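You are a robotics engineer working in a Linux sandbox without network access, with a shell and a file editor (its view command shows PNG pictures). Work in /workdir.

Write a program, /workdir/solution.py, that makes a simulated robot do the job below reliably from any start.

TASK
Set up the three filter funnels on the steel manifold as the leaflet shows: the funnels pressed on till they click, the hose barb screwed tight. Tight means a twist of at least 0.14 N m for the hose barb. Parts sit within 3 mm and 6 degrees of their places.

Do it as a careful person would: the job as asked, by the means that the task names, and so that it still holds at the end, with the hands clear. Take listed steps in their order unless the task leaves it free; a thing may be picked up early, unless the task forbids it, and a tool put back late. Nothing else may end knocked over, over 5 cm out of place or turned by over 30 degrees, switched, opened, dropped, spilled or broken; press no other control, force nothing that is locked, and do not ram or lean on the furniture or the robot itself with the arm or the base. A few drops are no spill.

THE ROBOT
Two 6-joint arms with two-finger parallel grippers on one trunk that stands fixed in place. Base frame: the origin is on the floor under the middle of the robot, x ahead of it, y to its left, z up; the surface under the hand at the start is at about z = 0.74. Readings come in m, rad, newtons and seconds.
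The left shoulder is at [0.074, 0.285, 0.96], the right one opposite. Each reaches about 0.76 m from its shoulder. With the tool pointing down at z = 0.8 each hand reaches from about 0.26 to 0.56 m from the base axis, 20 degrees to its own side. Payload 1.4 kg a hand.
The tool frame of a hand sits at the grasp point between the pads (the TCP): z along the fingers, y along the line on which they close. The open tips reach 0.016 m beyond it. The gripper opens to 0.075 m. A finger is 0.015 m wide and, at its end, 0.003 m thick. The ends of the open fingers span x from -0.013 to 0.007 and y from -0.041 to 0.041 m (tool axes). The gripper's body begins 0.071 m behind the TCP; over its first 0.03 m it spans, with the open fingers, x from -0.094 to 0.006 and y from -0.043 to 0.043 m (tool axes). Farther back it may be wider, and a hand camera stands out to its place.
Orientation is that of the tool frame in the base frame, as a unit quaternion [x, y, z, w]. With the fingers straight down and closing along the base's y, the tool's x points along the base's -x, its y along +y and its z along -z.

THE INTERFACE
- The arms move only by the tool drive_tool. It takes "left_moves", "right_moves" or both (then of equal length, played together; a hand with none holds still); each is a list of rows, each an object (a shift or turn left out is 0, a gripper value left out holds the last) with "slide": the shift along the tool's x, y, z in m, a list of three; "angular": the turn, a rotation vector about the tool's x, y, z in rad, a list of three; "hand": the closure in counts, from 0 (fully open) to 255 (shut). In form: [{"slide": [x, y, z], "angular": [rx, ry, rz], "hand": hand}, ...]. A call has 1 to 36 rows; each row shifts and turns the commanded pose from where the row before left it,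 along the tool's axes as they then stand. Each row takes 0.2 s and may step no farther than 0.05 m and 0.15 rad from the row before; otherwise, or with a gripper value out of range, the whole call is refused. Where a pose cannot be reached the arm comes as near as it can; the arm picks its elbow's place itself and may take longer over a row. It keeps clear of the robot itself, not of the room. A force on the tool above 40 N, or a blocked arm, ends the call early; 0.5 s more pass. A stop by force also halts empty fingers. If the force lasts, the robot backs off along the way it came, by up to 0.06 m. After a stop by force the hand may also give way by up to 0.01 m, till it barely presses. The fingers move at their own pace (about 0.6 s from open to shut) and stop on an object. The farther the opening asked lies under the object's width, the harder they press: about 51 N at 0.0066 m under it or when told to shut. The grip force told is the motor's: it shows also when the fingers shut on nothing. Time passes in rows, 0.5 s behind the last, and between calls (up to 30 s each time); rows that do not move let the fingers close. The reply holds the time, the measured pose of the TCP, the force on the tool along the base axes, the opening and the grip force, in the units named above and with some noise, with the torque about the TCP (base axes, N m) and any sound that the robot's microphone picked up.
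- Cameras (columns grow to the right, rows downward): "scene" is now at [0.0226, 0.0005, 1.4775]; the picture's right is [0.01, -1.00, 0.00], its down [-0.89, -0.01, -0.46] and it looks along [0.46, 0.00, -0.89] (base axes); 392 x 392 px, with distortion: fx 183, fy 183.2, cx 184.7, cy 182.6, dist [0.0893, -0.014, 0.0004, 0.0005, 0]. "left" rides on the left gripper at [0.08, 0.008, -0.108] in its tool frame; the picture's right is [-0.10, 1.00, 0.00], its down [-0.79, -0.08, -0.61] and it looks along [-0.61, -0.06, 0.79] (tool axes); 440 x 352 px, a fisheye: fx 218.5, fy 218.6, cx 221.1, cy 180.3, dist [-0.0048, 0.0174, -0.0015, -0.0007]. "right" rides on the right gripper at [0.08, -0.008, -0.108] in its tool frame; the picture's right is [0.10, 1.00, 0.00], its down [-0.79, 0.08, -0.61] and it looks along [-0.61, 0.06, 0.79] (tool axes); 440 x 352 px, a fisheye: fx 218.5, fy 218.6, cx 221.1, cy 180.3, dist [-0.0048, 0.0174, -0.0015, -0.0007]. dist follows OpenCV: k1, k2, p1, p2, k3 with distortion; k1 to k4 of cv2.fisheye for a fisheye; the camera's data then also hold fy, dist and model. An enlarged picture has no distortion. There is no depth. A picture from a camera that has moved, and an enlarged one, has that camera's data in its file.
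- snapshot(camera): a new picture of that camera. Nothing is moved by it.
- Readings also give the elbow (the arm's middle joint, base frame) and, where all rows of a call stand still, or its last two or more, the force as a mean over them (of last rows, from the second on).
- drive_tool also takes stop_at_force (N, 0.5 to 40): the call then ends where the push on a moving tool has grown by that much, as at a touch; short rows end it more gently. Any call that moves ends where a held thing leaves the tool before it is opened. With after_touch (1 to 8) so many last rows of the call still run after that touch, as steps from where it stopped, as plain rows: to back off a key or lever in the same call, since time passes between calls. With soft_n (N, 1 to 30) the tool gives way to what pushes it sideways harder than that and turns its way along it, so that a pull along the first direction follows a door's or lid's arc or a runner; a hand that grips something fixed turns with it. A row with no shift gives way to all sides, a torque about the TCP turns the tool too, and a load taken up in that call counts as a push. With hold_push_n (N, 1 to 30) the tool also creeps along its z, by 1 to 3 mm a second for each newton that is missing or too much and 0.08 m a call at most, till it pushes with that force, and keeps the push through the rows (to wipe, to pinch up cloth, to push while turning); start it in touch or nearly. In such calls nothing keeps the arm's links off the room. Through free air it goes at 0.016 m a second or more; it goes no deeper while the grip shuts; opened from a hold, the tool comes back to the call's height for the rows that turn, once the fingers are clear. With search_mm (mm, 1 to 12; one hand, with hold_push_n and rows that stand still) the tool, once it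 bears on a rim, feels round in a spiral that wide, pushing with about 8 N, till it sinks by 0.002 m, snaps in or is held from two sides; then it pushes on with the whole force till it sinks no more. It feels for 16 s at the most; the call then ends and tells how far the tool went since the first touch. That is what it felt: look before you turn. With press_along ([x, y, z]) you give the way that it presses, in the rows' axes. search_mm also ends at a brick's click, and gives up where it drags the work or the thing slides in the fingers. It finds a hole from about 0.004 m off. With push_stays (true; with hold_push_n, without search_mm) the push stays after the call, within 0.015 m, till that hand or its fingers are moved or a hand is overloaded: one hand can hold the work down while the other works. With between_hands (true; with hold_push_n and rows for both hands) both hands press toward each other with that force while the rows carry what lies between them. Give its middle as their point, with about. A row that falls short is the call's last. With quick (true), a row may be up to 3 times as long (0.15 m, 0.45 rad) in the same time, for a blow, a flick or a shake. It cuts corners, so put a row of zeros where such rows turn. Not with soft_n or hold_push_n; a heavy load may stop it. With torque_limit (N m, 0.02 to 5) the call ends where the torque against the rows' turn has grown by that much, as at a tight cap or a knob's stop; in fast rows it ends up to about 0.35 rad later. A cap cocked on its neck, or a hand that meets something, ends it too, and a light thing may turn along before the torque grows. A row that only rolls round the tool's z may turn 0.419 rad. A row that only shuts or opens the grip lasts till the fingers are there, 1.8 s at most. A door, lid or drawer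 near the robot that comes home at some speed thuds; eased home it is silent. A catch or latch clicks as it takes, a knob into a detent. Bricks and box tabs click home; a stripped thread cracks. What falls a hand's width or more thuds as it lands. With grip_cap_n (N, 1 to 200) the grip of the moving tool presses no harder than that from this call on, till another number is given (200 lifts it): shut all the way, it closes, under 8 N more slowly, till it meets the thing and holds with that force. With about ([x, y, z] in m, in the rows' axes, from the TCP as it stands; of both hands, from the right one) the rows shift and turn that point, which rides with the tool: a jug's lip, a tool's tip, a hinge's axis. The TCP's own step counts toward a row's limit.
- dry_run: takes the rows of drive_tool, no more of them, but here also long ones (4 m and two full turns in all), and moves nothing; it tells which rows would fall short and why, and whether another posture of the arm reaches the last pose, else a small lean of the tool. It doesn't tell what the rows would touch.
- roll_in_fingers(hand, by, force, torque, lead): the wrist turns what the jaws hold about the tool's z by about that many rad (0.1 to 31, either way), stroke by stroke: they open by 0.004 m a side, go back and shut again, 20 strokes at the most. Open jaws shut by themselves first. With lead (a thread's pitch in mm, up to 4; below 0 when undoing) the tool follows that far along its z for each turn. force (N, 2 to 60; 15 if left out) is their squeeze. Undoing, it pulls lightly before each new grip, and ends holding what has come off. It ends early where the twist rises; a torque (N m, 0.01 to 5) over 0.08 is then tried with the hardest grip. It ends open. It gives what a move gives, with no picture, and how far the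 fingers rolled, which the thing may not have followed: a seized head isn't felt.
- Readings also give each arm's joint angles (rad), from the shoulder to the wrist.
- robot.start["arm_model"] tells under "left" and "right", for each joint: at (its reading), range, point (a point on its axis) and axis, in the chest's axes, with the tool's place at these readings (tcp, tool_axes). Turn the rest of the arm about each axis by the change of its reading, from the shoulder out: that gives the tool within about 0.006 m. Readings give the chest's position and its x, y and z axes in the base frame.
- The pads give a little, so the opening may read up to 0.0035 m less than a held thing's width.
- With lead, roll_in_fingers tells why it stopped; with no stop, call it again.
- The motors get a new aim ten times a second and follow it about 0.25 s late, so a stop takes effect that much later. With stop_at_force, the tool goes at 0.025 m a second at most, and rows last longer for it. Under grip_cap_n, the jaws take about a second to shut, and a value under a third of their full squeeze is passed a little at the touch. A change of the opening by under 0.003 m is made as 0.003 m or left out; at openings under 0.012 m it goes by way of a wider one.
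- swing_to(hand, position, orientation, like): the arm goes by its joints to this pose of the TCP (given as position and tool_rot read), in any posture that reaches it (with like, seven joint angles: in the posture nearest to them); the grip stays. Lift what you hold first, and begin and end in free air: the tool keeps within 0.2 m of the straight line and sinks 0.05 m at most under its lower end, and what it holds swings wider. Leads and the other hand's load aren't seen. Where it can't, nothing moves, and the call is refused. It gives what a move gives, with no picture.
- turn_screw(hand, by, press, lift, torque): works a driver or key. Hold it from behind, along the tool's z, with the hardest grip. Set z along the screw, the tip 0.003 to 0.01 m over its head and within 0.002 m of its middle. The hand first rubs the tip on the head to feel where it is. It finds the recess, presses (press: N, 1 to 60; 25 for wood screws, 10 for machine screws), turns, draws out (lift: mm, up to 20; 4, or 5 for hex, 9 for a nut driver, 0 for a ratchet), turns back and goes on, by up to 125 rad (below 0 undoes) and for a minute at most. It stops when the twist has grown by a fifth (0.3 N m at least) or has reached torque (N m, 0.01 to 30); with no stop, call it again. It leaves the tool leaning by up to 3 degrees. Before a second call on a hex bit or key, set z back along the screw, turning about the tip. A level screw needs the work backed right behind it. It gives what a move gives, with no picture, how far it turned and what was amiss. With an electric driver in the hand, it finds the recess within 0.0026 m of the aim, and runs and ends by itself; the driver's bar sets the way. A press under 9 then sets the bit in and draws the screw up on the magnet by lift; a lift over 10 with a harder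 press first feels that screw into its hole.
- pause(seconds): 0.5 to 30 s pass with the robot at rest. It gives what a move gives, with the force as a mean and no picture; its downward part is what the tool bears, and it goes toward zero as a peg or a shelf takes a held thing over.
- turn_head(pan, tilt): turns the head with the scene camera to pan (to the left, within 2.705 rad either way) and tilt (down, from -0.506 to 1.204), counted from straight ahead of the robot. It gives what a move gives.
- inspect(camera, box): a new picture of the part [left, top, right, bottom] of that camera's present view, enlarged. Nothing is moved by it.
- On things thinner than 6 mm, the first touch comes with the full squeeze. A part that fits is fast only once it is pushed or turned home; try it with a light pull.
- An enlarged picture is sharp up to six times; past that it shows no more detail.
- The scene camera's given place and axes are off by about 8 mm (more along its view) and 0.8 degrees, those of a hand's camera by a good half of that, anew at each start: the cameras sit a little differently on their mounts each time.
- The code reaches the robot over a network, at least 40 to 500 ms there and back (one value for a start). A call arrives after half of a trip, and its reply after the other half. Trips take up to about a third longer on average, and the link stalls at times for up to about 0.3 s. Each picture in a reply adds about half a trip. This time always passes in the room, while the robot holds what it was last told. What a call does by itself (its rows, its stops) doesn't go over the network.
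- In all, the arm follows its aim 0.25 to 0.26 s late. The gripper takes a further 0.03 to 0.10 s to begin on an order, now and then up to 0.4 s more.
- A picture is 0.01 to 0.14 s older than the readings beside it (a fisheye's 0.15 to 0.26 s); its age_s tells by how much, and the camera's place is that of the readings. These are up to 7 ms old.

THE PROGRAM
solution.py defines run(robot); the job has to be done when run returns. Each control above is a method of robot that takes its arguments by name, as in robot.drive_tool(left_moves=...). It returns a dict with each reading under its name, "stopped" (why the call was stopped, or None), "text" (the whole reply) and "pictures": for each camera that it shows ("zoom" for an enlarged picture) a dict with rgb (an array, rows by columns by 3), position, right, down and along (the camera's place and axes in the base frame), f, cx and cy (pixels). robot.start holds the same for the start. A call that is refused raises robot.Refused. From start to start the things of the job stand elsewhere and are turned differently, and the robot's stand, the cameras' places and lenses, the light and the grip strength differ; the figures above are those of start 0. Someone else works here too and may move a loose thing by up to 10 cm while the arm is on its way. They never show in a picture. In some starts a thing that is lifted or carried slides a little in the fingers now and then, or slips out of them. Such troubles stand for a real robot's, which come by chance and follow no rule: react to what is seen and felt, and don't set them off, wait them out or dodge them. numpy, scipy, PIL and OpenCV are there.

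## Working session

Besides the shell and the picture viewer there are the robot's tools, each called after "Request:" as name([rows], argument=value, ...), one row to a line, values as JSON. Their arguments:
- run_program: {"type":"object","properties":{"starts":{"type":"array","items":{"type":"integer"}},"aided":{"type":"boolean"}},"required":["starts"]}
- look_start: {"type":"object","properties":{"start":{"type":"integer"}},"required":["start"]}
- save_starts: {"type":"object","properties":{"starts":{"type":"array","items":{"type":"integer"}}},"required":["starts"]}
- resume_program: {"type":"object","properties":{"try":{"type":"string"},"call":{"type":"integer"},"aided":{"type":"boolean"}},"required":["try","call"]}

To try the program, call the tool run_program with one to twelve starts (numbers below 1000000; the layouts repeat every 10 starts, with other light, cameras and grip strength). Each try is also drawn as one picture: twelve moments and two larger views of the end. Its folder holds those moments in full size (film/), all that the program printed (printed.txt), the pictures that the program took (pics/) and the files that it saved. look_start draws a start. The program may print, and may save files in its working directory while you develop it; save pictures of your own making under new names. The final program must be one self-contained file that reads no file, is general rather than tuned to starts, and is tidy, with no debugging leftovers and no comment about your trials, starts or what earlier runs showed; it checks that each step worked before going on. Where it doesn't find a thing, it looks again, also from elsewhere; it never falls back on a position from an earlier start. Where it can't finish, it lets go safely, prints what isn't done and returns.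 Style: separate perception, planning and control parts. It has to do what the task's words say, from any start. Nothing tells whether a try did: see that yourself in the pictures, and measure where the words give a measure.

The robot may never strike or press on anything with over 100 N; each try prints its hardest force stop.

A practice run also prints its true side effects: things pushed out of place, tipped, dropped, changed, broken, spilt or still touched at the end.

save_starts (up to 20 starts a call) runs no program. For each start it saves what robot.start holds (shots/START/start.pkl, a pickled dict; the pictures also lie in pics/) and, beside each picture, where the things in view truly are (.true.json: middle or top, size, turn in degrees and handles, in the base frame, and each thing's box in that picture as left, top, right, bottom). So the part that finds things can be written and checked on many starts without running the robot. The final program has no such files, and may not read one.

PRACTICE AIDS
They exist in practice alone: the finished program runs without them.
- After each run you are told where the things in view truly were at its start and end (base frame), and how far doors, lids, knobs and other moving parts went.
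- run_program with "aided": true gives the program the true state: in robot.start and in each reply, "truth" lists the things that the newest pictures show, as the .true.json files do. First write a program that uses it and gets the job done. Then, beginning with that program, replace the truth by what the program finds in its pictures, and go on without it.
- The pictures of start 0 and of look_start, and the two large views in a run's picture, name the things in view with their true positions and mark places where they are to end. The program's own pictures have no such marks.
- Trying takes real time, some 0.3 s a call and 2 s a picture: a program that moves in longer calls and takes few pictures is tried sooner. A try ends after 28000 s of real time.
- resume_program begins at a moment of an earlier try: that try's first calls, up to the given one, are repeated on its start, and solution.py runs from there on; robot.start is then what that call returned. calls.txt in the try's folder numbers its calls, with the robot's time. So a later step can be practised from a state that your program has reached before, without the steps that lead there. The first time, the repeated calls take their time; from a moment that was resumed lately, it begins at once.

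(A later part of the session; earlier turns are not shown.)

```bash
cd /workdir && ls && wc -l src/*.py dev/log.py && cat src/h_job.py
```

```text
build.py
dev
mont.py
pics
runs
shots
solution.py
src
start0
tmp
  254 src/a_geom.py
  188 src/b_models.py
  360 src/d_pic.py
  231 src/e_world.py
   85 src/e_zeyes.py
  228 src/f_plan.py
   88 src/g_ctrl.py
  342 src/h_job.py
   65 dev/log.py
 1841 total


class Skills:
    """The single moves of the job. Each checks its outcome and raises Stuck if that is wrong."""

    GRIP_FORCE, SCREWING_FORCE = 30, 45
    TIGHT = 0.2   # N m, with a reserve over the 0.14 that is asked for

    def __init__(self, robot):
        self.world = world = World(robot.start)
        self.eyes, self.planner = Eyes(robot, world), Planner(world)
        self.hands = {side: Hand(robot, world, side) for side in SIDES}

    def travel(self, hand, pose, opening=None):
        """Takes a hand to a pose in free air, with the other one out of the way. Returns its view from there."""
        for other in self.hands.values():
            if other is not hand:
                self.park(other)
        width = max(hand.tool.width, opening or 0)
        hand.move(self.planner.path(hand.side, hand.tool.joints(pose), width, hand.part), opening=opening)
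        return self.eyes.glance(hand.side)

    def arrive(self, hand, pose, opening=None):
        if not self.travel(hand, pose, opening) or self.world.manifold.state == "lost":
            self.world.manifold.state = "lost"
            raise Stuck(f"the {hand.side} camera doesn't show things where they were")

    def park(self, hand):
        sign = SIDES[hand.side]
        q = hand.arm.joints(frame([0.16, 0.56 * sign, 0.97]) @ spin(2, 69 * DEG * sign) @ spin(1, np.pi))
        if abs(q - hand.tool.q).max() > 0.1:
            known = self.world.board.state != "lost"
            hand.move(self.planner.path(hand.side, q, hand.tool.width, hand.part) if known else [q], rest=0)

    def calibrate(self, hand):
        """Learns where a hand truly is from views of its fingers and of the board."""
        sign, views, fingers = SIDES[hand.side], 0, False
        for x, y, z, yaw, pitch in ((-0.08, 0.2, 0.2, -25, 10), (-0.02, 0.06, 0.17, -70, -15), (-0.03, 0.12, 0.17, 30, 0)):
            spot = np.minimum(carry(self.world.board.pose, [x, y * sign, z]), [0.44, 1, 1])
            pose = frame(spot) @ spin(2, yaw * sign * DEG) @ spin(1, np.pi + pitch * DEG)
            views += bool(self.travel(hand, pose, FULL_OPENING))
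            if not fingers:
                picture = self.eyes.shoot(hand.side, carry(hand.tool.pose, [0.05 * EY, -0.05 * EY]))
                fingers = self.eyes.track(hand.side, picture, [hand.tool])
        if views < 2 or not fingers:
            raise Stuck(f"the {hand.side} camera doesn't show the board and the fingers")
        hand.calibrated = True

    def pick(self, hand, part, grip):
        """Looks at a loose part from close by, takes it and lifts it."""
        side, planner = hand.side, self.planner
        pose, opening = planner.hold(side, part, part.pose, grip.local, grip.width)
        self.arrive(hand, planner.standoff(side, pose, FULL_OPENING, part), FULL_OPENING)
        expected = part.middle, part.pose[:3, 2]
        if not self.eyes.examine(side, part):
            raise Stuck(f"the {part.kind.name} is no longer where it was")
        if norm(part.middle - expected[0]) > 0.015 or angle(part.pose[:3, 2], expected[1]) > 15 * DEG:
            raise Stuck(f"the {part.kind.name} lies otherwise than it seemed")
        pose = min(part.pose @ spin(2, np.arange(360) * DEG) @ inv(grip.local), key=lambda T: norm((T - pose)[:3, :3]))
        hand.settle(pose, 0.3, opening=opening)
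        if norm((hand.tool.pose - pose)[:3, 3]) > 4 * MM:
            raise Stuck(f"something is in the way of the fingers at the {part.kind.name}")
        self.grasp(hand, part, grip, self.GRIP_FORCE)
        self.lift(hand)

    def lift(self, hand):
        hand.move([hand.tool.joints(shifted(hand.tool.pose, 0.035 * UP))], 0.5, rest=0)

    def grasp(self, hand, part, grip, force):
        """Shuts the fingers on a part, which comes to lie midway between them."""
        hand.shut(force)
        if not hand.spans(grip):
            raise Stuck(f"the fingers didn't close on the {part.kind.name}")
        local = inv(hand.tool.pose) @ part.pose
        local = turned(local, swing(local[:3, 2], local[:3, 2] * (1, 0, 1)), np.zeros(3))
        local[1, 3] = 0
        local[:3, :3] = rot(swing(grip.local[:3, 2], local[:3, 2])) @ grip.local[:3, :3]
        part.put(hand.tool.pose @ local, doubt(1.5, 2), hand.tool)
        part.state, hand.part, hand.grip = "held", part, grip

    def release(self, hand, opening):
        """Lets go of what a hand holds and backs away from it."""
        part, hand.part = hand.part, None
        if part:
            part.put(part.pose, doubt(1, 1.5))
            part.state = "loose"
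        hand.open(opening)
        hand.move([hand.tool.joints(self.planner.standoff(hand.side, hand.tool.pose, opening, part))], 0.4)

    def put_down(self, hand, stage):
        """Sets the held part down on the board."""
        part = hand.part
        pose, opening = self.planner.hold(hand.side, part, stage, hand.grip.local, hand.grip.width)
        stage = pose @ hand.grip.local
        self.arrive(hand, shifted(pose, 0.03 * UP))
        picture = self.eyes.shoot(hand.side, carry(part.pose, part.shape.skin))
        self.eyes.follow(hand.side, picture, part, doubt(1.5, 2), doubt(5, 8))
        lowest = [carry(T, part.shape.skin)[:, 2].min() for T in (stage, pose @ part.local)]
        hand.settle(shifted(pose, (lowest[0] - lowest[1]) * UP), 0.15)
        self.release(hand, opening)

    def insert(self, hand, place):
        """Brings the held part into its seat, as far as it goes without force. Returns the opening for letting go."""
        world, side, part, grip, kind = self.world, hand.side, hand.part, hand.grip, hand.part.kind
        seat = world.seat(kind, place)
        pose, opening = self.planner.hold(side, part, seat, grip.local, grip.width, kind.push)
        if kind is BARB:
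            pose = self.planner.stroke(side, part, seat, grip.local)[0]
        turn = inv(seat) @ pose @ grip.local

        def above(height):
            return shifted(world.seat(kind, place) @ turn, height * UP) @ inv(part.local)

        def watch():
            if not self.eyes.watch(side, part, place):
                raise Stuck(f"the {kind.name} doesn't show in the fingers")
            if self.planner.freedom(side, hand.tool.joints(above(0))[None], grip.width, part)[0] < 0:
                raise Stuck(f"the {kind.name} has slid too far in the fingers")

        self.arrive(hand, above(kind.depth + 0.022))
        watch()
        for aside in [np.zeros(3)] * 2 + [2 * MM * heading(yaw * DEG) for yaw in (0, 120, 240)]:
            hand.settle(above(kind.depth + 5 * MM))
            watch()
            hand.settle(shifted(above(kind.depth - 4.5 * MM), aside), 0.1)
            if self.height(part, place) < kind.depth - 2 * MM:
                if kind is not BARB:
                    hand.settle(above(0), 0.1)
                if kind is BARB or self.height(part, place) < 4.5 * MM:
                    return opening
        raise Stuck(f"the {kind.name} doesn't go into its seat")

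    def height(self, part, place):
        return (part.pose - self.world.seat(part.kind, place))[2, 3]

    def mount(self, hand, place):
        """Puts the held part in its seat, presses it home, lets go and checks how it sits."""
        world, part, kind = self.world, hand.part, hand.part.kind
        hand.heard = ""
        opening = self.insert(hand, place)
        for force in np.arange(3, kind.push + 11, 3.5):
            if hand.clicked() if kind is FUNNEL else self.height(part, place) < 1.5 * MM or force > kind.push:
                break
            hand.press(force)
        for _ in range(int(force / 7)):
            hand.press(0)
        world.manifold.loosen(doubt((0.1, 0.1, 0), (0, 0, 0.03)) * force)
        self.release(hand, opening)
        if not self.eyes.watch(hand.side, part, place) or not world.sits(part, place):
            raise Stuck(f"the {kind.name} doesn't sit right")
        if kind is FUNNEL and not hand.clicked():
            raise Stuck("the funnel didn't click")
        part.put(world.seat(kind, place), doubt(0.5, 0.5), world.manifold)
        part.state = "seated"

    def screw(self, hand, part, grip):
        """Turns the barb, which stands in its port, stroke by stroke until it is tight."""
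        world, side, opening = self.world, hand.side, self.planner.STROKE_OPENING
        seat = world.seat(BARB, PORT)
        first, sweep = self.planner.stroke(side, part, seat, grip.local)
        turn, turns = inv(seat) @ first @ grip.local, -np.linspace(0, sweep, 2 + int(sweep / 0.1))
        gap, turned_by = self.height(part, PORT), 0.0

        def axis():
            return shifted(world.seat(BARB, PORT) @ turn, gap * UP)

        if hand.part is None:
            self.arrive(hand, self.planner.standoff(side, axis() @ inv(grip.local), opening, part), opening)
        while turned_by < 6 * 2 * np.pi:
            if hand.part is None:
                hand.settle(axis() @ inv(grip.local))
                if not self.eyes.watch(side, part, PORT):
                    part.state = "lost"
                    raise Stuck("the hose barb doesn't stand in its port")
                gap = self.height(part, PORT)
                self.grasp(hand, part, grip, self.SCREWING_FORCE)
            try:
                free = hand.drive(hand.arc(axis(), part.local, turns, 2), 1, torque_limit=self.TIGHT)
                hand.press(0)
            finally:
                part.put(axis(), doubt((0.3, 0.3, 0.7), 0.4), world.manifold)
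                part.state, hand.part = "seated", None
                world.manifold.loosen(doubt((0.4, 0.4, 0), (0, 0, 0.1)))
            if not free and gap < 1.5 * MM:
                return self.release(hand, opening)
            turned_by += max(sweep, 0.7)
            hand.open(opening)
            hand.drive(hand.arc(axis(), grip.local, turns[::-1]))
        raise Stuck("the hose barb doesn't get tight")


class Job(Skills):
    """Works through the leaflet, and gets over what goes wrong on the way."""

    PATIENCE = 12   # tries without a new part in its place

    def __init__(self, robot):
        super().__init__(robot)
        self.troubles = (Stuck, robot.Refused, np.linalg.LinAlgError)
        self.tight, self.fumbles = False, 0

    def do(self):
        """Tells whether the job got done."""
        tries, most = 0, 0
        while tries < self.PATIENCE:
            try:
                if self.step():
                    return True
            except self.troubles as trouble:
                print(f"Trying again: {trouble}.")
                self.attempt(self.recover)
            seated = sum(part.state == "seated" for part in self.world.parts)
            tries, most = (0, seated) if seated > most else (tries + 1, most)
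        return False

    def attempt(self, action, *args):
        try:
            action(*args)
        except self.troubles as trouble:
            print(f"Going on, though {trouble}.")

    def step(self):
        """Does the next thing that is due. Tells whether all is done."""
        world, planner = self.world, self.planner
        if "lost" in (world.board.state, world.manifold.state):
            self.survey()
        for hand in self.hands.values():
            if not hand.calibrated:
                self.calibrate(hand)
        task = planner.next_task()
        if task:
            self.advance(*task)
        elif not self.tight:
            barb = world.stack(PORT)[0]
            _, side, grip, _ = planner.route([barb], world.seat(BARB, PORT))
            self.screw(self.hands[side], barb, grip)
            self.tight = True
        else:
            self.audit()
            return True
        return False

    def advance(self, kind, place):
        """Takes a part of this kind to a place, or a stage on the way there."""
        world, planner = self.world, self.planner
        hand, stage = next((hand for hand in self.hands.values() if hand.part), None), None
        if hand is None:
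            self.search(kind)
            loose = [part for part in world.parts if part.state == "loose"]
            hemmed = [part for part in loose if part.kind in (LID, BARB) and planner.hemmed_in(part.middle)]
            if kind is BASE and hemmed and not hemmed[0].fetched:
                hemmed[0].fetched = True
                part, side, grip, stage = planner.route(hemmed[:1], world.seat(hemmed[0].kind, hemmed[0].kind.places[-1]), False)
            else:
                parts, seat = [part for part in loose if part.kind is kind], world.seat(kind, place)
                parts = [part for part in parts if norm(part.pose[:3, 3] - seat[:3, 3]) < 0.04] or parts
                part, side, grip, stage = planner.route(parts, seat)
            hand, self.fumbles = self.hands[side], 0
            self.pick(hand, part, grip)
        elif self.fumbles > 1 or hand.part.kind is not kind:
            stage = planner.refuge(hand.side, hand.part, hand.grip.width)
        if stage is not None:
            self.put_down(hand, stage)
        elif kind is BARB:
            self.tight = False
            self.insert(hand, place)
            hand.press(3)
            self.screw(hand, hand.part, hand.grip)
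            self.tight = True
        else:
            self.mount(hand, place)

    def survey(self):
        for hand in self.hands.values():
            self.park(hand)
        self.eyes.survey()
        if "lost" in (self.world.board.state, self.world.manifold.state):
            raise Stuck("the manifold wasn't found")

    def search(self, kind):
        """Looks for the lost parts of a kind with the head camera, and then with those on the hands."""
        world = self.world

        def missing():
            return any(part.kind is kind for part in world.lost())

        if missing():
            self.survey()
        for spot in sum(world.haunts(), []):
            view = missing() and self.planner.viewpoint(spot)
            picture = view and self.travel(self.hands[view[0]], view[1], FULL_OPENING)
            if picture:
                world.find_parts(view[0], [(picture, spot)], 0.125)
        if missing():
            raise Stuck(f"a {kind.name} wasn't found")

    def recover(self):
        """Gets the hands clear after a trouble, and notes a part that has left the fingers."""
        self.fumbles += 1
        for hand in self.hands.values():
            if hand.part:
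                hand.drive([], 2)
                if hand.spans(hand.grip):
                    self.lift(hand)
                    continue
                hand.part.put(hand.part.pose, doubt(1, 1))
                hand.part.state, hand.part = "lost", None
            if abs(hand.tool.pose[1, 3]) < 0.5 or hand.tool.pose[2, 3] < 0.9:
                self.release(hand, min(max(hand.tool.width + 0.008, 0.03), FULL_OPENING))

    def audit(self):
        """Looks at the finished manifold once more."""
        world = self.world
        view = self.planner.viewpoint(world.seat(LID, 0)[:3, 3])
        if view:
            self.arrive(self.hands[view[0]], view[1], FULL_OPENING)
        for place in CUPS:
            lid = world.stack(place)[-1]
            seen = self.eyes.watch(view[0] if view else "scene", lid, place)
            if not seen or not world.sits(lid, place):
                lid.state = "loose"
                raise Stuck("a lid has come off its funnel")

    def finish(self):
        """Puts down what is still held, takes the hands away and tells what isn't done."""
        for hand in self.hands.values():
            if hand.part:
                self.attempt(self.put_down, hand, self.planner.refuge(hand.side, hand.part, hand.grip.width))
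            self.attempt(self.park, hand)
        for kind in STEPS:
            count = sum(part.kind is kind and part.state != "seated" for part in self.world.parts)
            if count:
                print(f"Not done: {count} of {len(kind.places)} x {kind.name} not in place.")
        if not self.tight:
            print("Not done: the hose barb isn't screwed tight.")


def run(robot):
    job = Job(robot)
    if job.do():
        print("The three funnels are set up and the hose barb is tight.")
    job.finish()
```

```bash
cd /workdir && cat src/g_ctrl.py && cat dev/log.py && cat build.py
```

```text
# ----------------------------------------------------------------------------
# Control
# ----------------------------------------------------------------------------
class Hand:
    """Drives one arm. Its joints are soft and stick, so they stay somewhat behind their aim."""

    ROWS, ROW_SHIFT, ROW_TURN = 36, 0.045, 0.14
    FRICTION = np.array([4, 5.5, 7, 6.5, 8, 8]) * 1e-3   # how far a moving joint trails its aim
    SHAKE = np.outer([2.8, -2.4, 2, -1.6, 1.3, -1, 0.7, -0.4, 0], FRICTION * (1, 1, 1, -1, 1, 1))

    def __init__(self, robot, world, side):
        self.robot, self.side, self.tool = robot, side, world.tools[side]
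        self.arm, self.aim = self.tool.arm, self.tool.q
        self.part, self.grip, self.reply, self.heard, self.calibrated = None, None, robot.start, "", False

    def drive(self, aims, rest=0, opening=None, **options):
        """Sends joint aims, one a row, and then rests for some rows. Returns False at a torque limit."""
        aims = np.vstack([self.aim, *aims])
        poses = self.arm.pose(aims)
        steps = [untwist(inv(a) @ b) for a, b in zip(poses, poses[1:])] + [np.zeros(6)] * rest
        rows = [{"slide": step[:3].tolist(), "angular": step[3:].tolist()} for step in steps]
        if opening is not None:
            rows[0]["hand"] = int(round(255 * (1 - min(opening / FULL_OPENING, 1))))
        for first in range(0, len(rows), self.ROWS):
            reply = self.reply = self.robot.drive_tool(**{self.side + "_moves": rows[first:first + self.ROWS]}, **options)
            self.tool.follow(self.arm.joints(told_pose(reply, self.side)))
            self.tool.width = reply[self.side + "_width"]
            self.heard += str(reply.get("heard", ""))
            for reason in [reply["stopped"]] + [line for line in reply["text"].splitlines() if "out of reach" in line]:
                if reason:
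                    self.aim = self.tool.q
                    if "torque" in reason and "torque_limit" in options:
                        return False
                    raise Stuck(f"the {self.side} arm stopped short: {reason}")
        self.aim = aims[-1]
        return True

    def glide(self, start, end, pace=1.0):
        """Aims from one posture to another that begin and end gently."""
        poses = self.arm.pose(np.linspace(start, end, 9))
        steps = np.array([untwist(inv(a) @ b) for a, b in zip(poses, poses[1:])])
        rows = 8 * max(norm(steps[:, :3], axis=1).max() / self.ROW_SHIFT, norm(steps[:, 3:], axis=1).max() / self.ROW_TURN)
        shares = np.cumsum([0.5] + [1] * int(rows / pace + 0.2) + [0.4])
        return list(start + np.outer(shares / shares[-1], end - start))

    def move(self, corners, pace=1.0, rest=1, **options):
        """Aims at one posture after another in free air."""
        aims = [self.aim]
        for corner in corners:
            if abs(corner - aims[-1]).max() > 0.025 or corner is corners[-1]:
                aims += self.glide(aims[-1], corner, pace)
        self.drive(aims[1:], rest, **options)
        self.aim = self.tool.q + np.clip(self.aim - self.tool.q, -2.5 * self.FRICTION, 2.5 * self.FRICTION)

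    def lean(self, q, force=0.0):
        """The aim at which the hand, in posture q, bears its part and presses it straight down."""
        if self.part is None:
            return q
        return q + self.tool.lean(q, force - self.part.kind.weight, (self.tool.poses(q) @ self.part.local)[:3, 3])

    def settle(self, pose, pace=0.25, **options):
        """Goes to a pose close by and shakes the joints free, so that they come to rest on their aim."""
        aim = self.lean(self.tool.joints(pose))
        self.drive(self.glide(self.aim, aim, pace) + list(aim + self.SHAKE), 1, **options)

    def press(self, force):
        """Presses the part straight down from where it is, giving way to all sides."""
        self.drive(self.glide(self.aim, self.lean(self.tool.q, force), 0.4), 2)

    def arc(self, axis, local, turns, force=0.0):
        """Aims that take the hand round an axis, which has the pose `local` in the tool frame, through some turns."""
        aims = [self.lean(q, force) for q in self.tool.joints(axis @ spin(2, turns) @ inv(local))]
        return self.glide(self.aim, aims[0]) + aims[1:]

    def shut(self, force):
        self.drive([], 2, 0, grip_cap_n=force)

    def open(self, width):
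        self.drive([], 2, width)

    def spans(self, grip):
        """Whether the fingers are as far apart as in a grip; the pads give a little."""
        return abs(self.tool.width + MM - grip.width) < 3.5 * MM

    def clicked(self):
        return "snap" in self.heard or "click" in self.heard
import pickle, functools
np.set_printoptions(suppress=True, precision=1, linewidth=200, floatmode='fixed')
PICS=[]; JOB=[]
def nm(w,t): return t.kind.name if getattr(t,'kind',0) else 'manifold' if t is w.manifold else 'board' if t is w.board else 'tool'
def state(w,name):
    return dict(cam=w.cameras[name].pose,things=[(nm(w,t),t.state,t.pose) for t in w.things()],tools={k:(t.pose,t.width) for k,t in w.tools.items()})
def wrapm(cls,name,before=None,after=None):
    f=getattr(cls,name)
    def g(*a,**k):
        if before: before(*a,**k)
        r=f(*a,**k)
        if after: after(r,*a,**k)
        return r
    setattr(cls,name,g)
def _shot(pic,s,name,*a,**k):
    PICS.append(dict(tag=name,name=name,rgb=cv2.imencode('.png',pic.rgb)[1],f=pic.f[0],fy=pic.f[1],cx=pic.centre[0],cy=pic.centre[1],model=pic.model,dist=pic.dist,**state(s.world,name))); pic.n=len(PICS)-1
    print('\n   pic',pic.n,name,end=' ')
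wrapm(Eyes,'shoot',after=_shot)
def _fit(f,w,name,pic,bodies):
    if f:
        f.tag=(name,pic,bodies)
        if bodies[0].__dict__.get('state')!='lost':
            if pic.model=='fisheye' and len(bodies)==1:
                if f.quality<.62 and f.share>.6: print('| REVIEW',nm(w,bodies[0])[-4:],'q%.2f sh%.2f'%(f.quality,f.share),end=' ')
                return
            print('|',nm(w,bodies[0])[-4:] if len(bodies)==1 else 'all','q%.2f s%.0f'%(f.quality,f.surprise),end=' ')
            if len(bodies)==1 and getattr(bodies[0],'kind',0): print('t%.2f'%w.tint(name,pic,bodies[0],bodies[0].pose@twist(f.z)),end=' ')
            if len(bodies)==1 and (norm(f.z[:3])>.001 or norm(f.z[3:5])>DEG): print(f.z[:3]*1e3,f.z[3:5]/DEG,end=' ')
wrapm(World,'fit',after=_fit)
def _acc(r,w,f): PICS[f.tag[1].n].update(state(w,f.tag[0])); w.last=f
wrapm(World,'accept',after=_acc)
def _conf(r,w,name,pic,part,*a,**k):
    if r: PICS[pic.n].update(state(w,name))
    if r or name!='scene': print('\n      confirm',pic.n,part.kind.name,r,*(['q%.2f s%.0f t%.2f'%(w.last.quality,w.last.surprise,w.tint(name,pic,part,part.pose)),part.middle*1e3,'tilt %.0f'%(angle(part.pose[:3,2],UP)/DEG)] if r else []),end=' ')
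wrapm(World,'confirm',after=_conf)
def report(tag):
    def f(r,h,*a,**k):
        r=h.reply; w=JOB[0].world; s=''
        if h.part:
            p=h.part; seat=min((w.seat(p.kind,y) for y in p.kind.places),key=lambda T:norm((T-p.pose)[:3,3]))
            if norm((seat-p.pose)[:2,3])<.03: s='off %s tilt %s'%((p.pose-seat)[:3,3]*1e3,p.pose[:2,2]/DEG)
        if tag=='settle': s+=' err %s'%((h.tool.pose-a[0])[:3,3]*1e3)
        else: s+=' %s'%(a[0] if np.isscalar(a[0]) else '')
        print('\n   ',tag,s,'F',np.array(r.get(h.side+'_mean force',r[h.side+'_ft_force'])),'w%.1f'%(h.tool.width*1e3),np.round((h.aim-h.tool.q)*1e3).astype(int),end=' ')
    return f
for n in ('settle','press','shut'): wrapm(Hand,n,after=report(n))
def _drv(r,h,*a,**k):
    if 'heard' in h.reply: print('HEARD',h.reply['heard'],end=' ')
wrapm(Hand,'drive',after=_drv)
wrapm(Job,'__init__',after=lambda r,s,robot:JOB.append(s))
wrapm(Skills,'pick',before=lambda s,h,part,grip:print('\nPICK',part.kind.name,h.side,'pitch %.0f'%(grip.pitch/DEG),part.middle*1e3,'t',max(x.reply['time'] for x in s.hands.values()),end=' '))
wrapm(Skills,'put_down',before=lambda s,h,T:print('\nPUT',T[:3,3]*1e3,'tilt %.0f'%(angle(T[:3,2],UP)/DEG),end=' '))
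wrapm(Skills,'insert',before=lambda s,h,y:print('\nINSERT',y,end=' '))
wrapm(World,'sits',after=lambda r,w,p,y:print('\n    SITS',r,(p.middle-carry(w.seat(p.kind,y),p.shape.middle))*1e3,p.pose[:2,2]/DEG,end=' '))
def _stroke(r,h,*a,**k):
    if 'torque_limit' in k: report('STROKE %s M %.2f'%(h.reply['stopped'],h.reply[h.side+'_moment'][2]))(0,h,0)
wrapm(Hand,'drive',after=_stroke)
wrapm(Eyes,'watch',after=lambda r,s,side,p,y:print('h %.1f'%((p.pose-s.world.seat(p.kind,y))[2,3]*1e3),end=' '))
def logged(f):
    def g(robot):
        try: f(robot)
        finally: pickle.dump(PICS,open('log.pkl','wb')); print('\n'+' '*1900+'.')
    return g

run=logged(run)
import glob, sys
text = "".join(open(f).read() for f in sorted(glob.glob('/workdir/src/*.py')))
for f in sys.argv[1:]: text += "\n\n" + open('/workdir/dev/%s.py' % f).read()
open('/workdir/solution.py', 'w').write(text)
compile(text, 'solution.py', 'exec')
```

```bash
cd /workdir && cat src/f_plan.py src/e_zeyes.py
```

```text
# ----------------------------------------------------------------------------
# Planning
# ----------------------------------------------------------------------------
class Planner:
    """Chooses grips, resting places and paths from what the world knows."""

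    TURNS = spin(2, np.arange(0, 360, 7.5) * DEG)
    GAPES = ((18 * MM, 0.0), (7 * MM, 1.0))   # how much wider than a part the fingers open, and its cost
    RESTAGING_COST = 3
    STROKE_OPENING = 42 * MM

    def __init__(self, world):
        self.world = world

    def freedom(self, side, q, width, part=None, carried=None, margin=MM):
        """For each posture, the least clearance of the hand as a multiple of what it needs.

        `part` is no obstacle; with `carried`, its pose in the tool frame, it moves along.
        """
        world, tool = self.world, self.world.tools[side]
        solids = [(shape, end * width / 2 * EY) for end, shape in FINGERS.items()] + [(PALM, np.zeros(3))]
        skin = np.vstack([shape.skin + at for shape, at in solids]
                         + ([] if carried is None else [carry(carried, part.shape.skin)]))

        def need(points):
            return margin + 0.045 * np.hypot(points[..., 0], points[..., 2] - 10 * MM)

        T = tool.poses(q)
        points, needs = skin @ T[:, :3, :3].transpose(0, 2, 1) + T[:, None, :3, 3], need(skin)
        gaps = np.minimum(points[..., 2] - TABLE_HEIGHT, world.leaflet_distance(points))
        wrists, free = tool.arm.knuckles(q)[:, 2:], np.full(len(q), 9.0)
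        for thing in world.things():
            if thing is part:
                continue
            back, hull = inv(thing.pose), carry(thing.pose, thing.shape.skin)
            give = 2 * MM if thing.state == "loose" else 0
            near = points[..., 2] < hull[:, 2].max() + 0.03
            near[near] = ((points[near] > hull.min(0) - 0.03) & (points[near] < hull.max(0) + 0.03)).all(-1)
            gaps[near] = np.minimum(gaps[near], thing.shape.distance(carry(back, points[near])) + give)
            wrist_gaps = thing.shape.distance(carry(back, wrists.reshape(-1, 3))).reshape(-1, 2).min(1)
            free = np.minimum(free, (wrist_gaps - 0.05) / (margin + 0.01))
            close = near.any(1)
            if close.any() and thing is not world.board:
                inside = (hull - T[close, None, :3, 3]) @ T[close, :3, :3]
                pokes = np.full(inside.shape[:2], 1.0)
                for shape, at in solids:
                    near = ((inside > shape.low + at - 0.02) & (inside < shape.high + at + 0.02)).all(-1)
                    pokes[near] = np.minimum(pokes[near], shape.distance(inside[near] - at) + give)
                free[close] = np.minimum(free[close], (pokes / need(inside)).min(1))
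        return np.minimum(free, (gaps / needs).min(1))

    def strain(self, side, q):
        """The cost of postures: high near the joints' limits, and endless beyond them."""
        room = self.world.tools[side].arm.room(q)
        cost = 2 * ramp(-room, -0.3, 0) ** 2 + 0.3 * q[..., 4] ** 2 + 0.1 * q[..., 5] ** 2 + ramp(-q[..., 2], -1, 0) ** 2
        return np.where((room > 0.04) & (abs(q[..., 4]) < 1.15), cost, np.inf)

    def holds(self, side, part, pose, locals_, width, push=0.0):
        """For each pose in the tool frame: cost, tool pose and opening of the best way to hold a part at a pose."""
        tool = self.world.tools[side]
        T = pose @ self.TURNS @ np.linalg.inv(locals_)[:, None]
        costs, extra, openings = np.full((3, *T.shape[:2]), np.inf)
        clear = (T[..., 2, :3] @ hand_corners(width).T).min(-1) + T[..., 2, 3] > TABLE_HEIGHT
        q = np.zeros((*clear.shape, 6))
        q[clear] = tool.joints(T[clear])
        raised, pressing = tool.joints(shifted(T[clear], 0.035 * UP)), q[clear] + tool.lean(q[clear], push, pose[:3, 3])
        costs[clear] = self.strain(side, np.array([q[clear], raised, pressing])).mean(0)
        for gape, price in self.GAPES:
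            todo, opening = costs + price < (costs + extra).min(1, keepdims=True), min(width + gape, FULL_OPENING)
            if todo.any():
                free = self.freedom(side, q[todo], opening, part)
                cost = np.where(free > 1, price + 2 * ramp(-free, -3.5, -1) ** 2, np.inf)
                openings[todo] = np.where(cost < extra[todo], opening, openings[todo])
                extra[todo] = np.minimum(cost, extra[todo])
        best = np.arange(len(T)), (costs + extra).argmin(1)
        return (costs + extra)[best], T[best], openings[best]

    def options(self, part, pose, push=0.0):
        """The cost of each grip on a part at a pose, with a row for each hand."""
        grips_ = np.array(part.kind.grips)
        widths = np.array([grip.width for grip in grips_])
        costs = np.zeros((len(SIDES), len(grips_)))
        for (row, side), width in itertools.product(enumerate(SIDES), set(widths)):
            some = widths == width
            costs[row, some] = self.holds(side, part, pose, [grip.local for grip in grips_[some]], width, push)[0]
        return costs + [grip.cost / 2 for grip in grips_]

    def hemmed_in(self, points):
        """Which points a hand can hardly get at once the funnels stand."""
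        x, y, _ = (points - self.world.manifold.pose[:3, 3]).T
        return (x > -0.06) & (abs(y) < 0.16)

    def stages(self, part):
        """Ways to leave a part on a free spot of the board: (cost, its pose when let go, its pose at rest)."""
        world, kind, board = self.world, part.kind, self.world.board
        edge = board.shape.high - part.shape.reach - 0.01
        grid = np.array([(x, y, 0) for x in np.arange(-edge[0], edge[0], 0.02) for y in np.arange(-edge[1], edge[1], 0.02)])
        spots = carry(board.pose, grid)
        others = [carry(thing.pose, thing.shape.skin) for thing in world.things() if thing not in (part, board)]
        others = np.vstack(others + [carry(board.pose, board.shape.skin[board.shape.skin[:, 2] > MM])])
        room = norm(spots[:, None, :2] - others[:, :2], axis=-1).min(1) - part.shape.reach
        costs = ramp(-room, -0.05, 0) ** 2 + abs(spots[:, 1]) + 0.3 * ramp(abs(grid[:, 0]), 0.07, 0.13)
        costs[(room < 0.008) | self.hemmed_in(spots)] = np.inf
        for _ in range(12):
            spot, cost = spots[costs.argmin()], costs.min()
            costs[norm(spots - spot, axis=1) < 0.06] = np.inf
            for tilt in kind.stands:
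                yield from ((cost, pose, pose) for pose in world.rest_poses(kind, tilt, spot, 8))
            for pose, rest in zip(*[world.rest_poses(kind, tilt * DEG, spot, 8) for tilt in kind.topple or ()]):
                yield from ((cost + 3 + 100 * drop, shifted(pose, drop * UP), rest) for drop in (0.002, 0.018, 0.034))

    def next_task(self):
        """The next kind of part and its place: in the leaflet's order, and from the far end of the manifold."""
        world = self.world
        for kind in STEPS:
            places = [place for place in kind.places if kind not in [part.kind for part in world.stack(place)]]
            if places:
                middle = np.mean([part.middle for part in world.parts if part.kind is kind and part.state != "seated"], 0)
                return kind, max(places, key=lambda place: norm(world.seat(kind, place)[:3, 3] - middle))
        return None

    def fitting(self, part, seat):
        """The cost of each grip for fitting a part into its seat, with a row for each hand."""
        kind = part.kind
        costs = self.options(part, seat, push=kind.push)
        if kind is not BARB:
            return costs + [0.4 * ((grip.pitch / DEG - 15) / 40) ** 2 for grip in kind.grips]
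        sweeps = np.array([[self.stroke(side, part, seat, grip.local)[1] * (grip.pitch > 0) for grip in kind.grips]
                           for side in SIDES]) * np.isfinite(costs)
        return np.where(sweeps > 0.5 * sweeps.max(), 6 * (1 - sweeps / max(sweeps.max(), DEG)), np.inf)

    def route(self, parts, seat, direct=True):
        """Picks the part to bring to a seat: (part, hand, grip, where to put it down first or None)."""
        goal = self.fitting(parts[0], seat)
        starts = {part: self.options(part, part.pose) for part in parts}
        plans = [(start + (goal if direct else np.inf), part, None) for part, start in starts.items()]
        for part, start in sorted(starts.items(), key=lambda item: item[1].min()):
            if self.RESTAGING_COST + start.min() + goal.min() < min(plan[0].min() for plan in plans):
                plans += [(start + onward, part, stage) for onward, stage in self.detours(part, goal)]
        costs, part, stage = min(plans, key=lambda plan: plan[0].min())
        if costs.min() == np.inf:
            raise Stuck(f"no way was found to bring a {part.kind.name} to its place")
        row, column = np.unravel_index(costs.argmin(), costs.shape)
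        return part, list(SIDES)[row], part.kind.grips[column], stage

    def detours(self, part, goal):
        """For each stage, what it costs with each grip to go there and on to the goal, with one more stage at most."""
        upright, stages, detours = part.pose[2, 2] > -0.2, [], []
        for cost, pose, rest in self.stages(part):
            if pose is rest or not upright:
                put = self.options(part, pose)
                take = put if pose is rest or put.min() == np.inf else self.options(part, rest)
                stages.append((self.RESTAGING_COST + cost + put, take, pose))
        for _ in range(2):
            detours += [(put + (take + goal).min(), pose) for put, take, pose in stages]
            goal = np.min([onward for onward, _ in detours], 0)
        return detours

    def refuge(self, side, part, width):
        """The easiest stage for a part as it sits in the fingers."""
        return min(self.stages(part), key=lambda stage: stage[0] + self.holds(side, part, stage[1], [part.local], width)[0][0])[1]

    def viewpoint(self, point, sides=SIDES, bearing=None):
        """A hand and a pose from which its camera looks down at a point, if so asked from a bearing."""
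        cameras = np.array([frame(point) @ self.TURNS[::2] @ spin(0, np.pi + lean * DEG) @ frame(-distance * UP)
                            for lean in (-15, 0, 15, 30, 45, 60) for distance in (0.22, 0.28, 0.34)]).reshape(-1, 4, 4)
        wanted = UP if bearing is None else unit(UP + 0.7 * heading(bearing))
        views = []
        for side in sides:
            poses = cameras @ inv(self.world.mounts[side])
            q = self.world.tools[side].joints(poses)
            costs = self.strain(side, q) + 8 * norm(cameras[:, :3, 3] - point - 0.22 * wanted, axis=1)
            costs[self.freedom(side, q, FULL_OPENING, margin=0.03) < 1] = np.inf
            views.append((costs.min(), side, poses[costs.argmin()]))
        cost, side, pose = min(views, key=lambda view: view[0])
        return (side, pose) if cost < np.inf else None

    def hold(self, side, part, pose, local, width, push=0.0):
        """The tool pose and the opening for taking or leaving a part at a pose."""
        costs, poses, openings = self.holds(side, part, pose, [local], width, push)
        if costs[0] == np.inf:
            raise Stuck(f"the {side} hand has no room to hold the {part.kind.name} there")
        return poses[0], openings[0]

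    def stroke(self, side, part, pose, local):
        """The longest free clockwise sweep of a hand round a part's axis: (first tool pose, angle)."""
        T = pose @ self.TURNS[::-1] @ inv(local)
        q = self.world.tools[side].joints(T)
        free = self.strain(side, q) < 2
        if free.any():
            free[free] = self.freedom(side, q[free], self.STROKE_OPENING, part) > 1.6
        free, q = np.tile(free, 2), np.tile(q, (2, 1))
        linked = free[1:] & free[:-1] & (abs(np.diff(q, axis=0)).max(1) < 0.5)
        steps = [np.append(linked[k:], False).argmin() for k in range(len(T))]
        return T[np.argmax(steps)], max(steps) * 2 * np.pi / len(T)

    def standoff(self, side, pose, width, part):
        """The tool pose from which open fingers reach a part best, or to which they leave it."""
        tool = self.world.tools[side]
        up = unit(UP - pose[2, 1] * pose[:3, 1])
        best = (-np.inf, None)
        for back in (0, 0.4, 1, 3):
            way = np.array([shifted(pose, step * unit(up - back * pose[:3, 2])) for step in (0.015, 0.03, 0.045)])
            q = tool.joints(way)
            merit = min(self.freedom(side, q, width, part).min(), 4) - 0.2 * back - min(self.strain(side, q[-1]), 9)
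            best = max(best, (merit, way[-1]), key=lambda option: option[0])
        return best[1]

    def path(self, side, goal, width, part=None):
        """Postures that lead the hand, and the part in it, freely from where it is to a goal posture."""
        tool, best = self.world.tools[side], (-np.inf, None)
        carried = None if part is None else part.local
        ends = tool.poses(np.array([tool.q, goal]))
        enough = min(1, 0.95 * self.freedom(side, np.array([tool.q, goal]), width, part, carried, 0.014).min())
        lowest = 0.22 if self.world.lost() else 0.13 if norm(level((ends[1] - ends[0])[:3, 3])) > 0.04 else 0
        for height in [TABLE_HEIGHT + height for height in (0, 0.13, 0.17, 0.22, 0.27, 0.33) if height >= lowest]:
            lifted = [tool.joints(shifted(T, max(height - T[2, 3], 0) * UP)) for T in ends]
            corners = [tool.q, *np.clip(lifted, *(tool.arm.limits + (0.03, -0.03)).T), goal]
            way = np.vstack([np.linspace(a, b, 2 + int(abs(b - a).max() / 0.04)) for a, b in zip(corners, corners[1:])])
            free = self.freedom(side, way, width, part, carried, 0.014).min()
            if free >= enough:
                return corners[1:]
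            best = max(best, (free, corners[1:]), key=lambda way: way[0])
        if best[0] < min(0.15, enough - 0.1):
            raise Stuck(f"the {side} hand has no free path")
        return best[1]


class Eyes:
    """Takes pictures and hands them to the world."""

    def __init__(self, robot, world):
        self.robot, self.world = robot, world

    def shoot(self, name, points=None, margin=0.012):
        """An enlarged picture of some points, or a wide one if there are none in view."""
        world, picture = self.world, None
        if points is not None:
            lens, ahead = world.lenses[name], carry(inv(world.cameras[name].pose), points)
            u = lens.project(ahead)
            half = max(np.ptp(u, axis=0).max() / 2 + margin * lens.f[0] / norm(ahead, axis=1).mean(), lens.size[0] / 12)
            box = np.clip((u.min(0) + u.max(0)) / 2 + [[-half], [half]], 0, lens.size).round().astype(int)
            if (box[1] - box[0]).min() > 0.6 * half:
                picture = Picture(self.robot.inspect(camera=name, box=box.ravel().tolist())["pictures"]["zoom"])
        picture = picture or Picture(self.robot.snapshot(camera=name)["pictures"][name])
        if name in SIDES:
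            tool = world.tools[name]
            tool.follow(tool.arm.joints(picture.told @ inv(world.mounts[name])))
        return picture

    def track(self, name, picture, bodies, least=0.55):
        """Corrects the world by where a picture shows some bodies. Tells whether it does show them."""
        fit = self.world.fit(name, picture, bodies)
        if not fit or fit.quality < least:
            return False
        self.world.accept(fit)
        return True

    def follow(self, name, picture, part, *doubts):
        """Tracks a part that may have shifted, allowing for more and more doubt."""
        for sigma in doubts:
            part.loosen(sigma)
            fit = self.world.fit(name, picture, [part])
            if fit and fit.quality > (0.58 if sigma is doubts[-1] else 0.68):
                if self.world.tint(name, picture, part, part.pose @ twist(fit.z)) > 0.4:
                    self.world.accept(fit)
                    return True
        return False

    def glance(self, side):
        """Finds where a hand is from all that its camera sees, and notes what is gone. Returns the picture, if it fits."""
        picture, things = self.shoot(side), [thing for thing in self.world.things() if thing.state != "held"]
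        for thing in things:
            if thing.state == "loose":
                thing.loosen(doubt((0.7, 0.7, 0.1), 0.7))
        if not (self.track(side, picture, things) and self.track(side, picture, things)):
            return None
        for thing in things:
            if thing.state == "loose" or thing is self.world.manifold:
                self.world.review(side, picture, thing)
        return picture

    def examine(self, side, part):
        """Takes a close look at a loose part, which is lost if it isn't there."""
        world, spot = self.world, part.middle
        picture = self.shoot(side, carry(part.pose, part.shape.skin), 0.018)
        likely = [(0.05, part.pose)] + [(0, world.rest_poses(part.kind, 0, spot, 1)[0])]
        others = [(0, pose) for tilt in part.kind.rests for pose in world.rest_poses(part.kind, tilt, spot, 16)]
        return world.confirm(side, picture, part, likely) or world.confirm(side, picture, part, others)

    def watch(self, side, part, place):
        """Looks at a part together with its seat. Tells whether the part was seen."""
        world = self.world
        poses = part.pose, shifted(world.seat(part.kind, place), -0.015 * UP)
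        picture = self.shoot(side, np.vstack([carry(pose, part.shape.skin) for pose in poses]))
        for thing in [world.manifold] + world.stack(place):
            if thing is not part:
                self.track(side, picture, [thing], 0.42)
        in_thread = part.kind is BARB and part.state == "seated"
        return self.follow(side, picture, part, doubt(0.1, 0.1) if in_thread else doubt(1.5, 2), doubt(5, 8))

    def survey(self):
        """Looks over the table with the head camera for what is lost."""
        world = self.world
        if not world.find_fixtures("scene", self.shoot("scene")):
            return
        for spots in world.haunts():
            tiles = [(self.shoot("scene", [spot], 0.15), spot) for spot in spots if world.lost()]
            for picture, _ in tiles:
                self.track("scene", picture, [world.manifold, world.board])
            world.find_parts("scene", tiles, 0.125)
```

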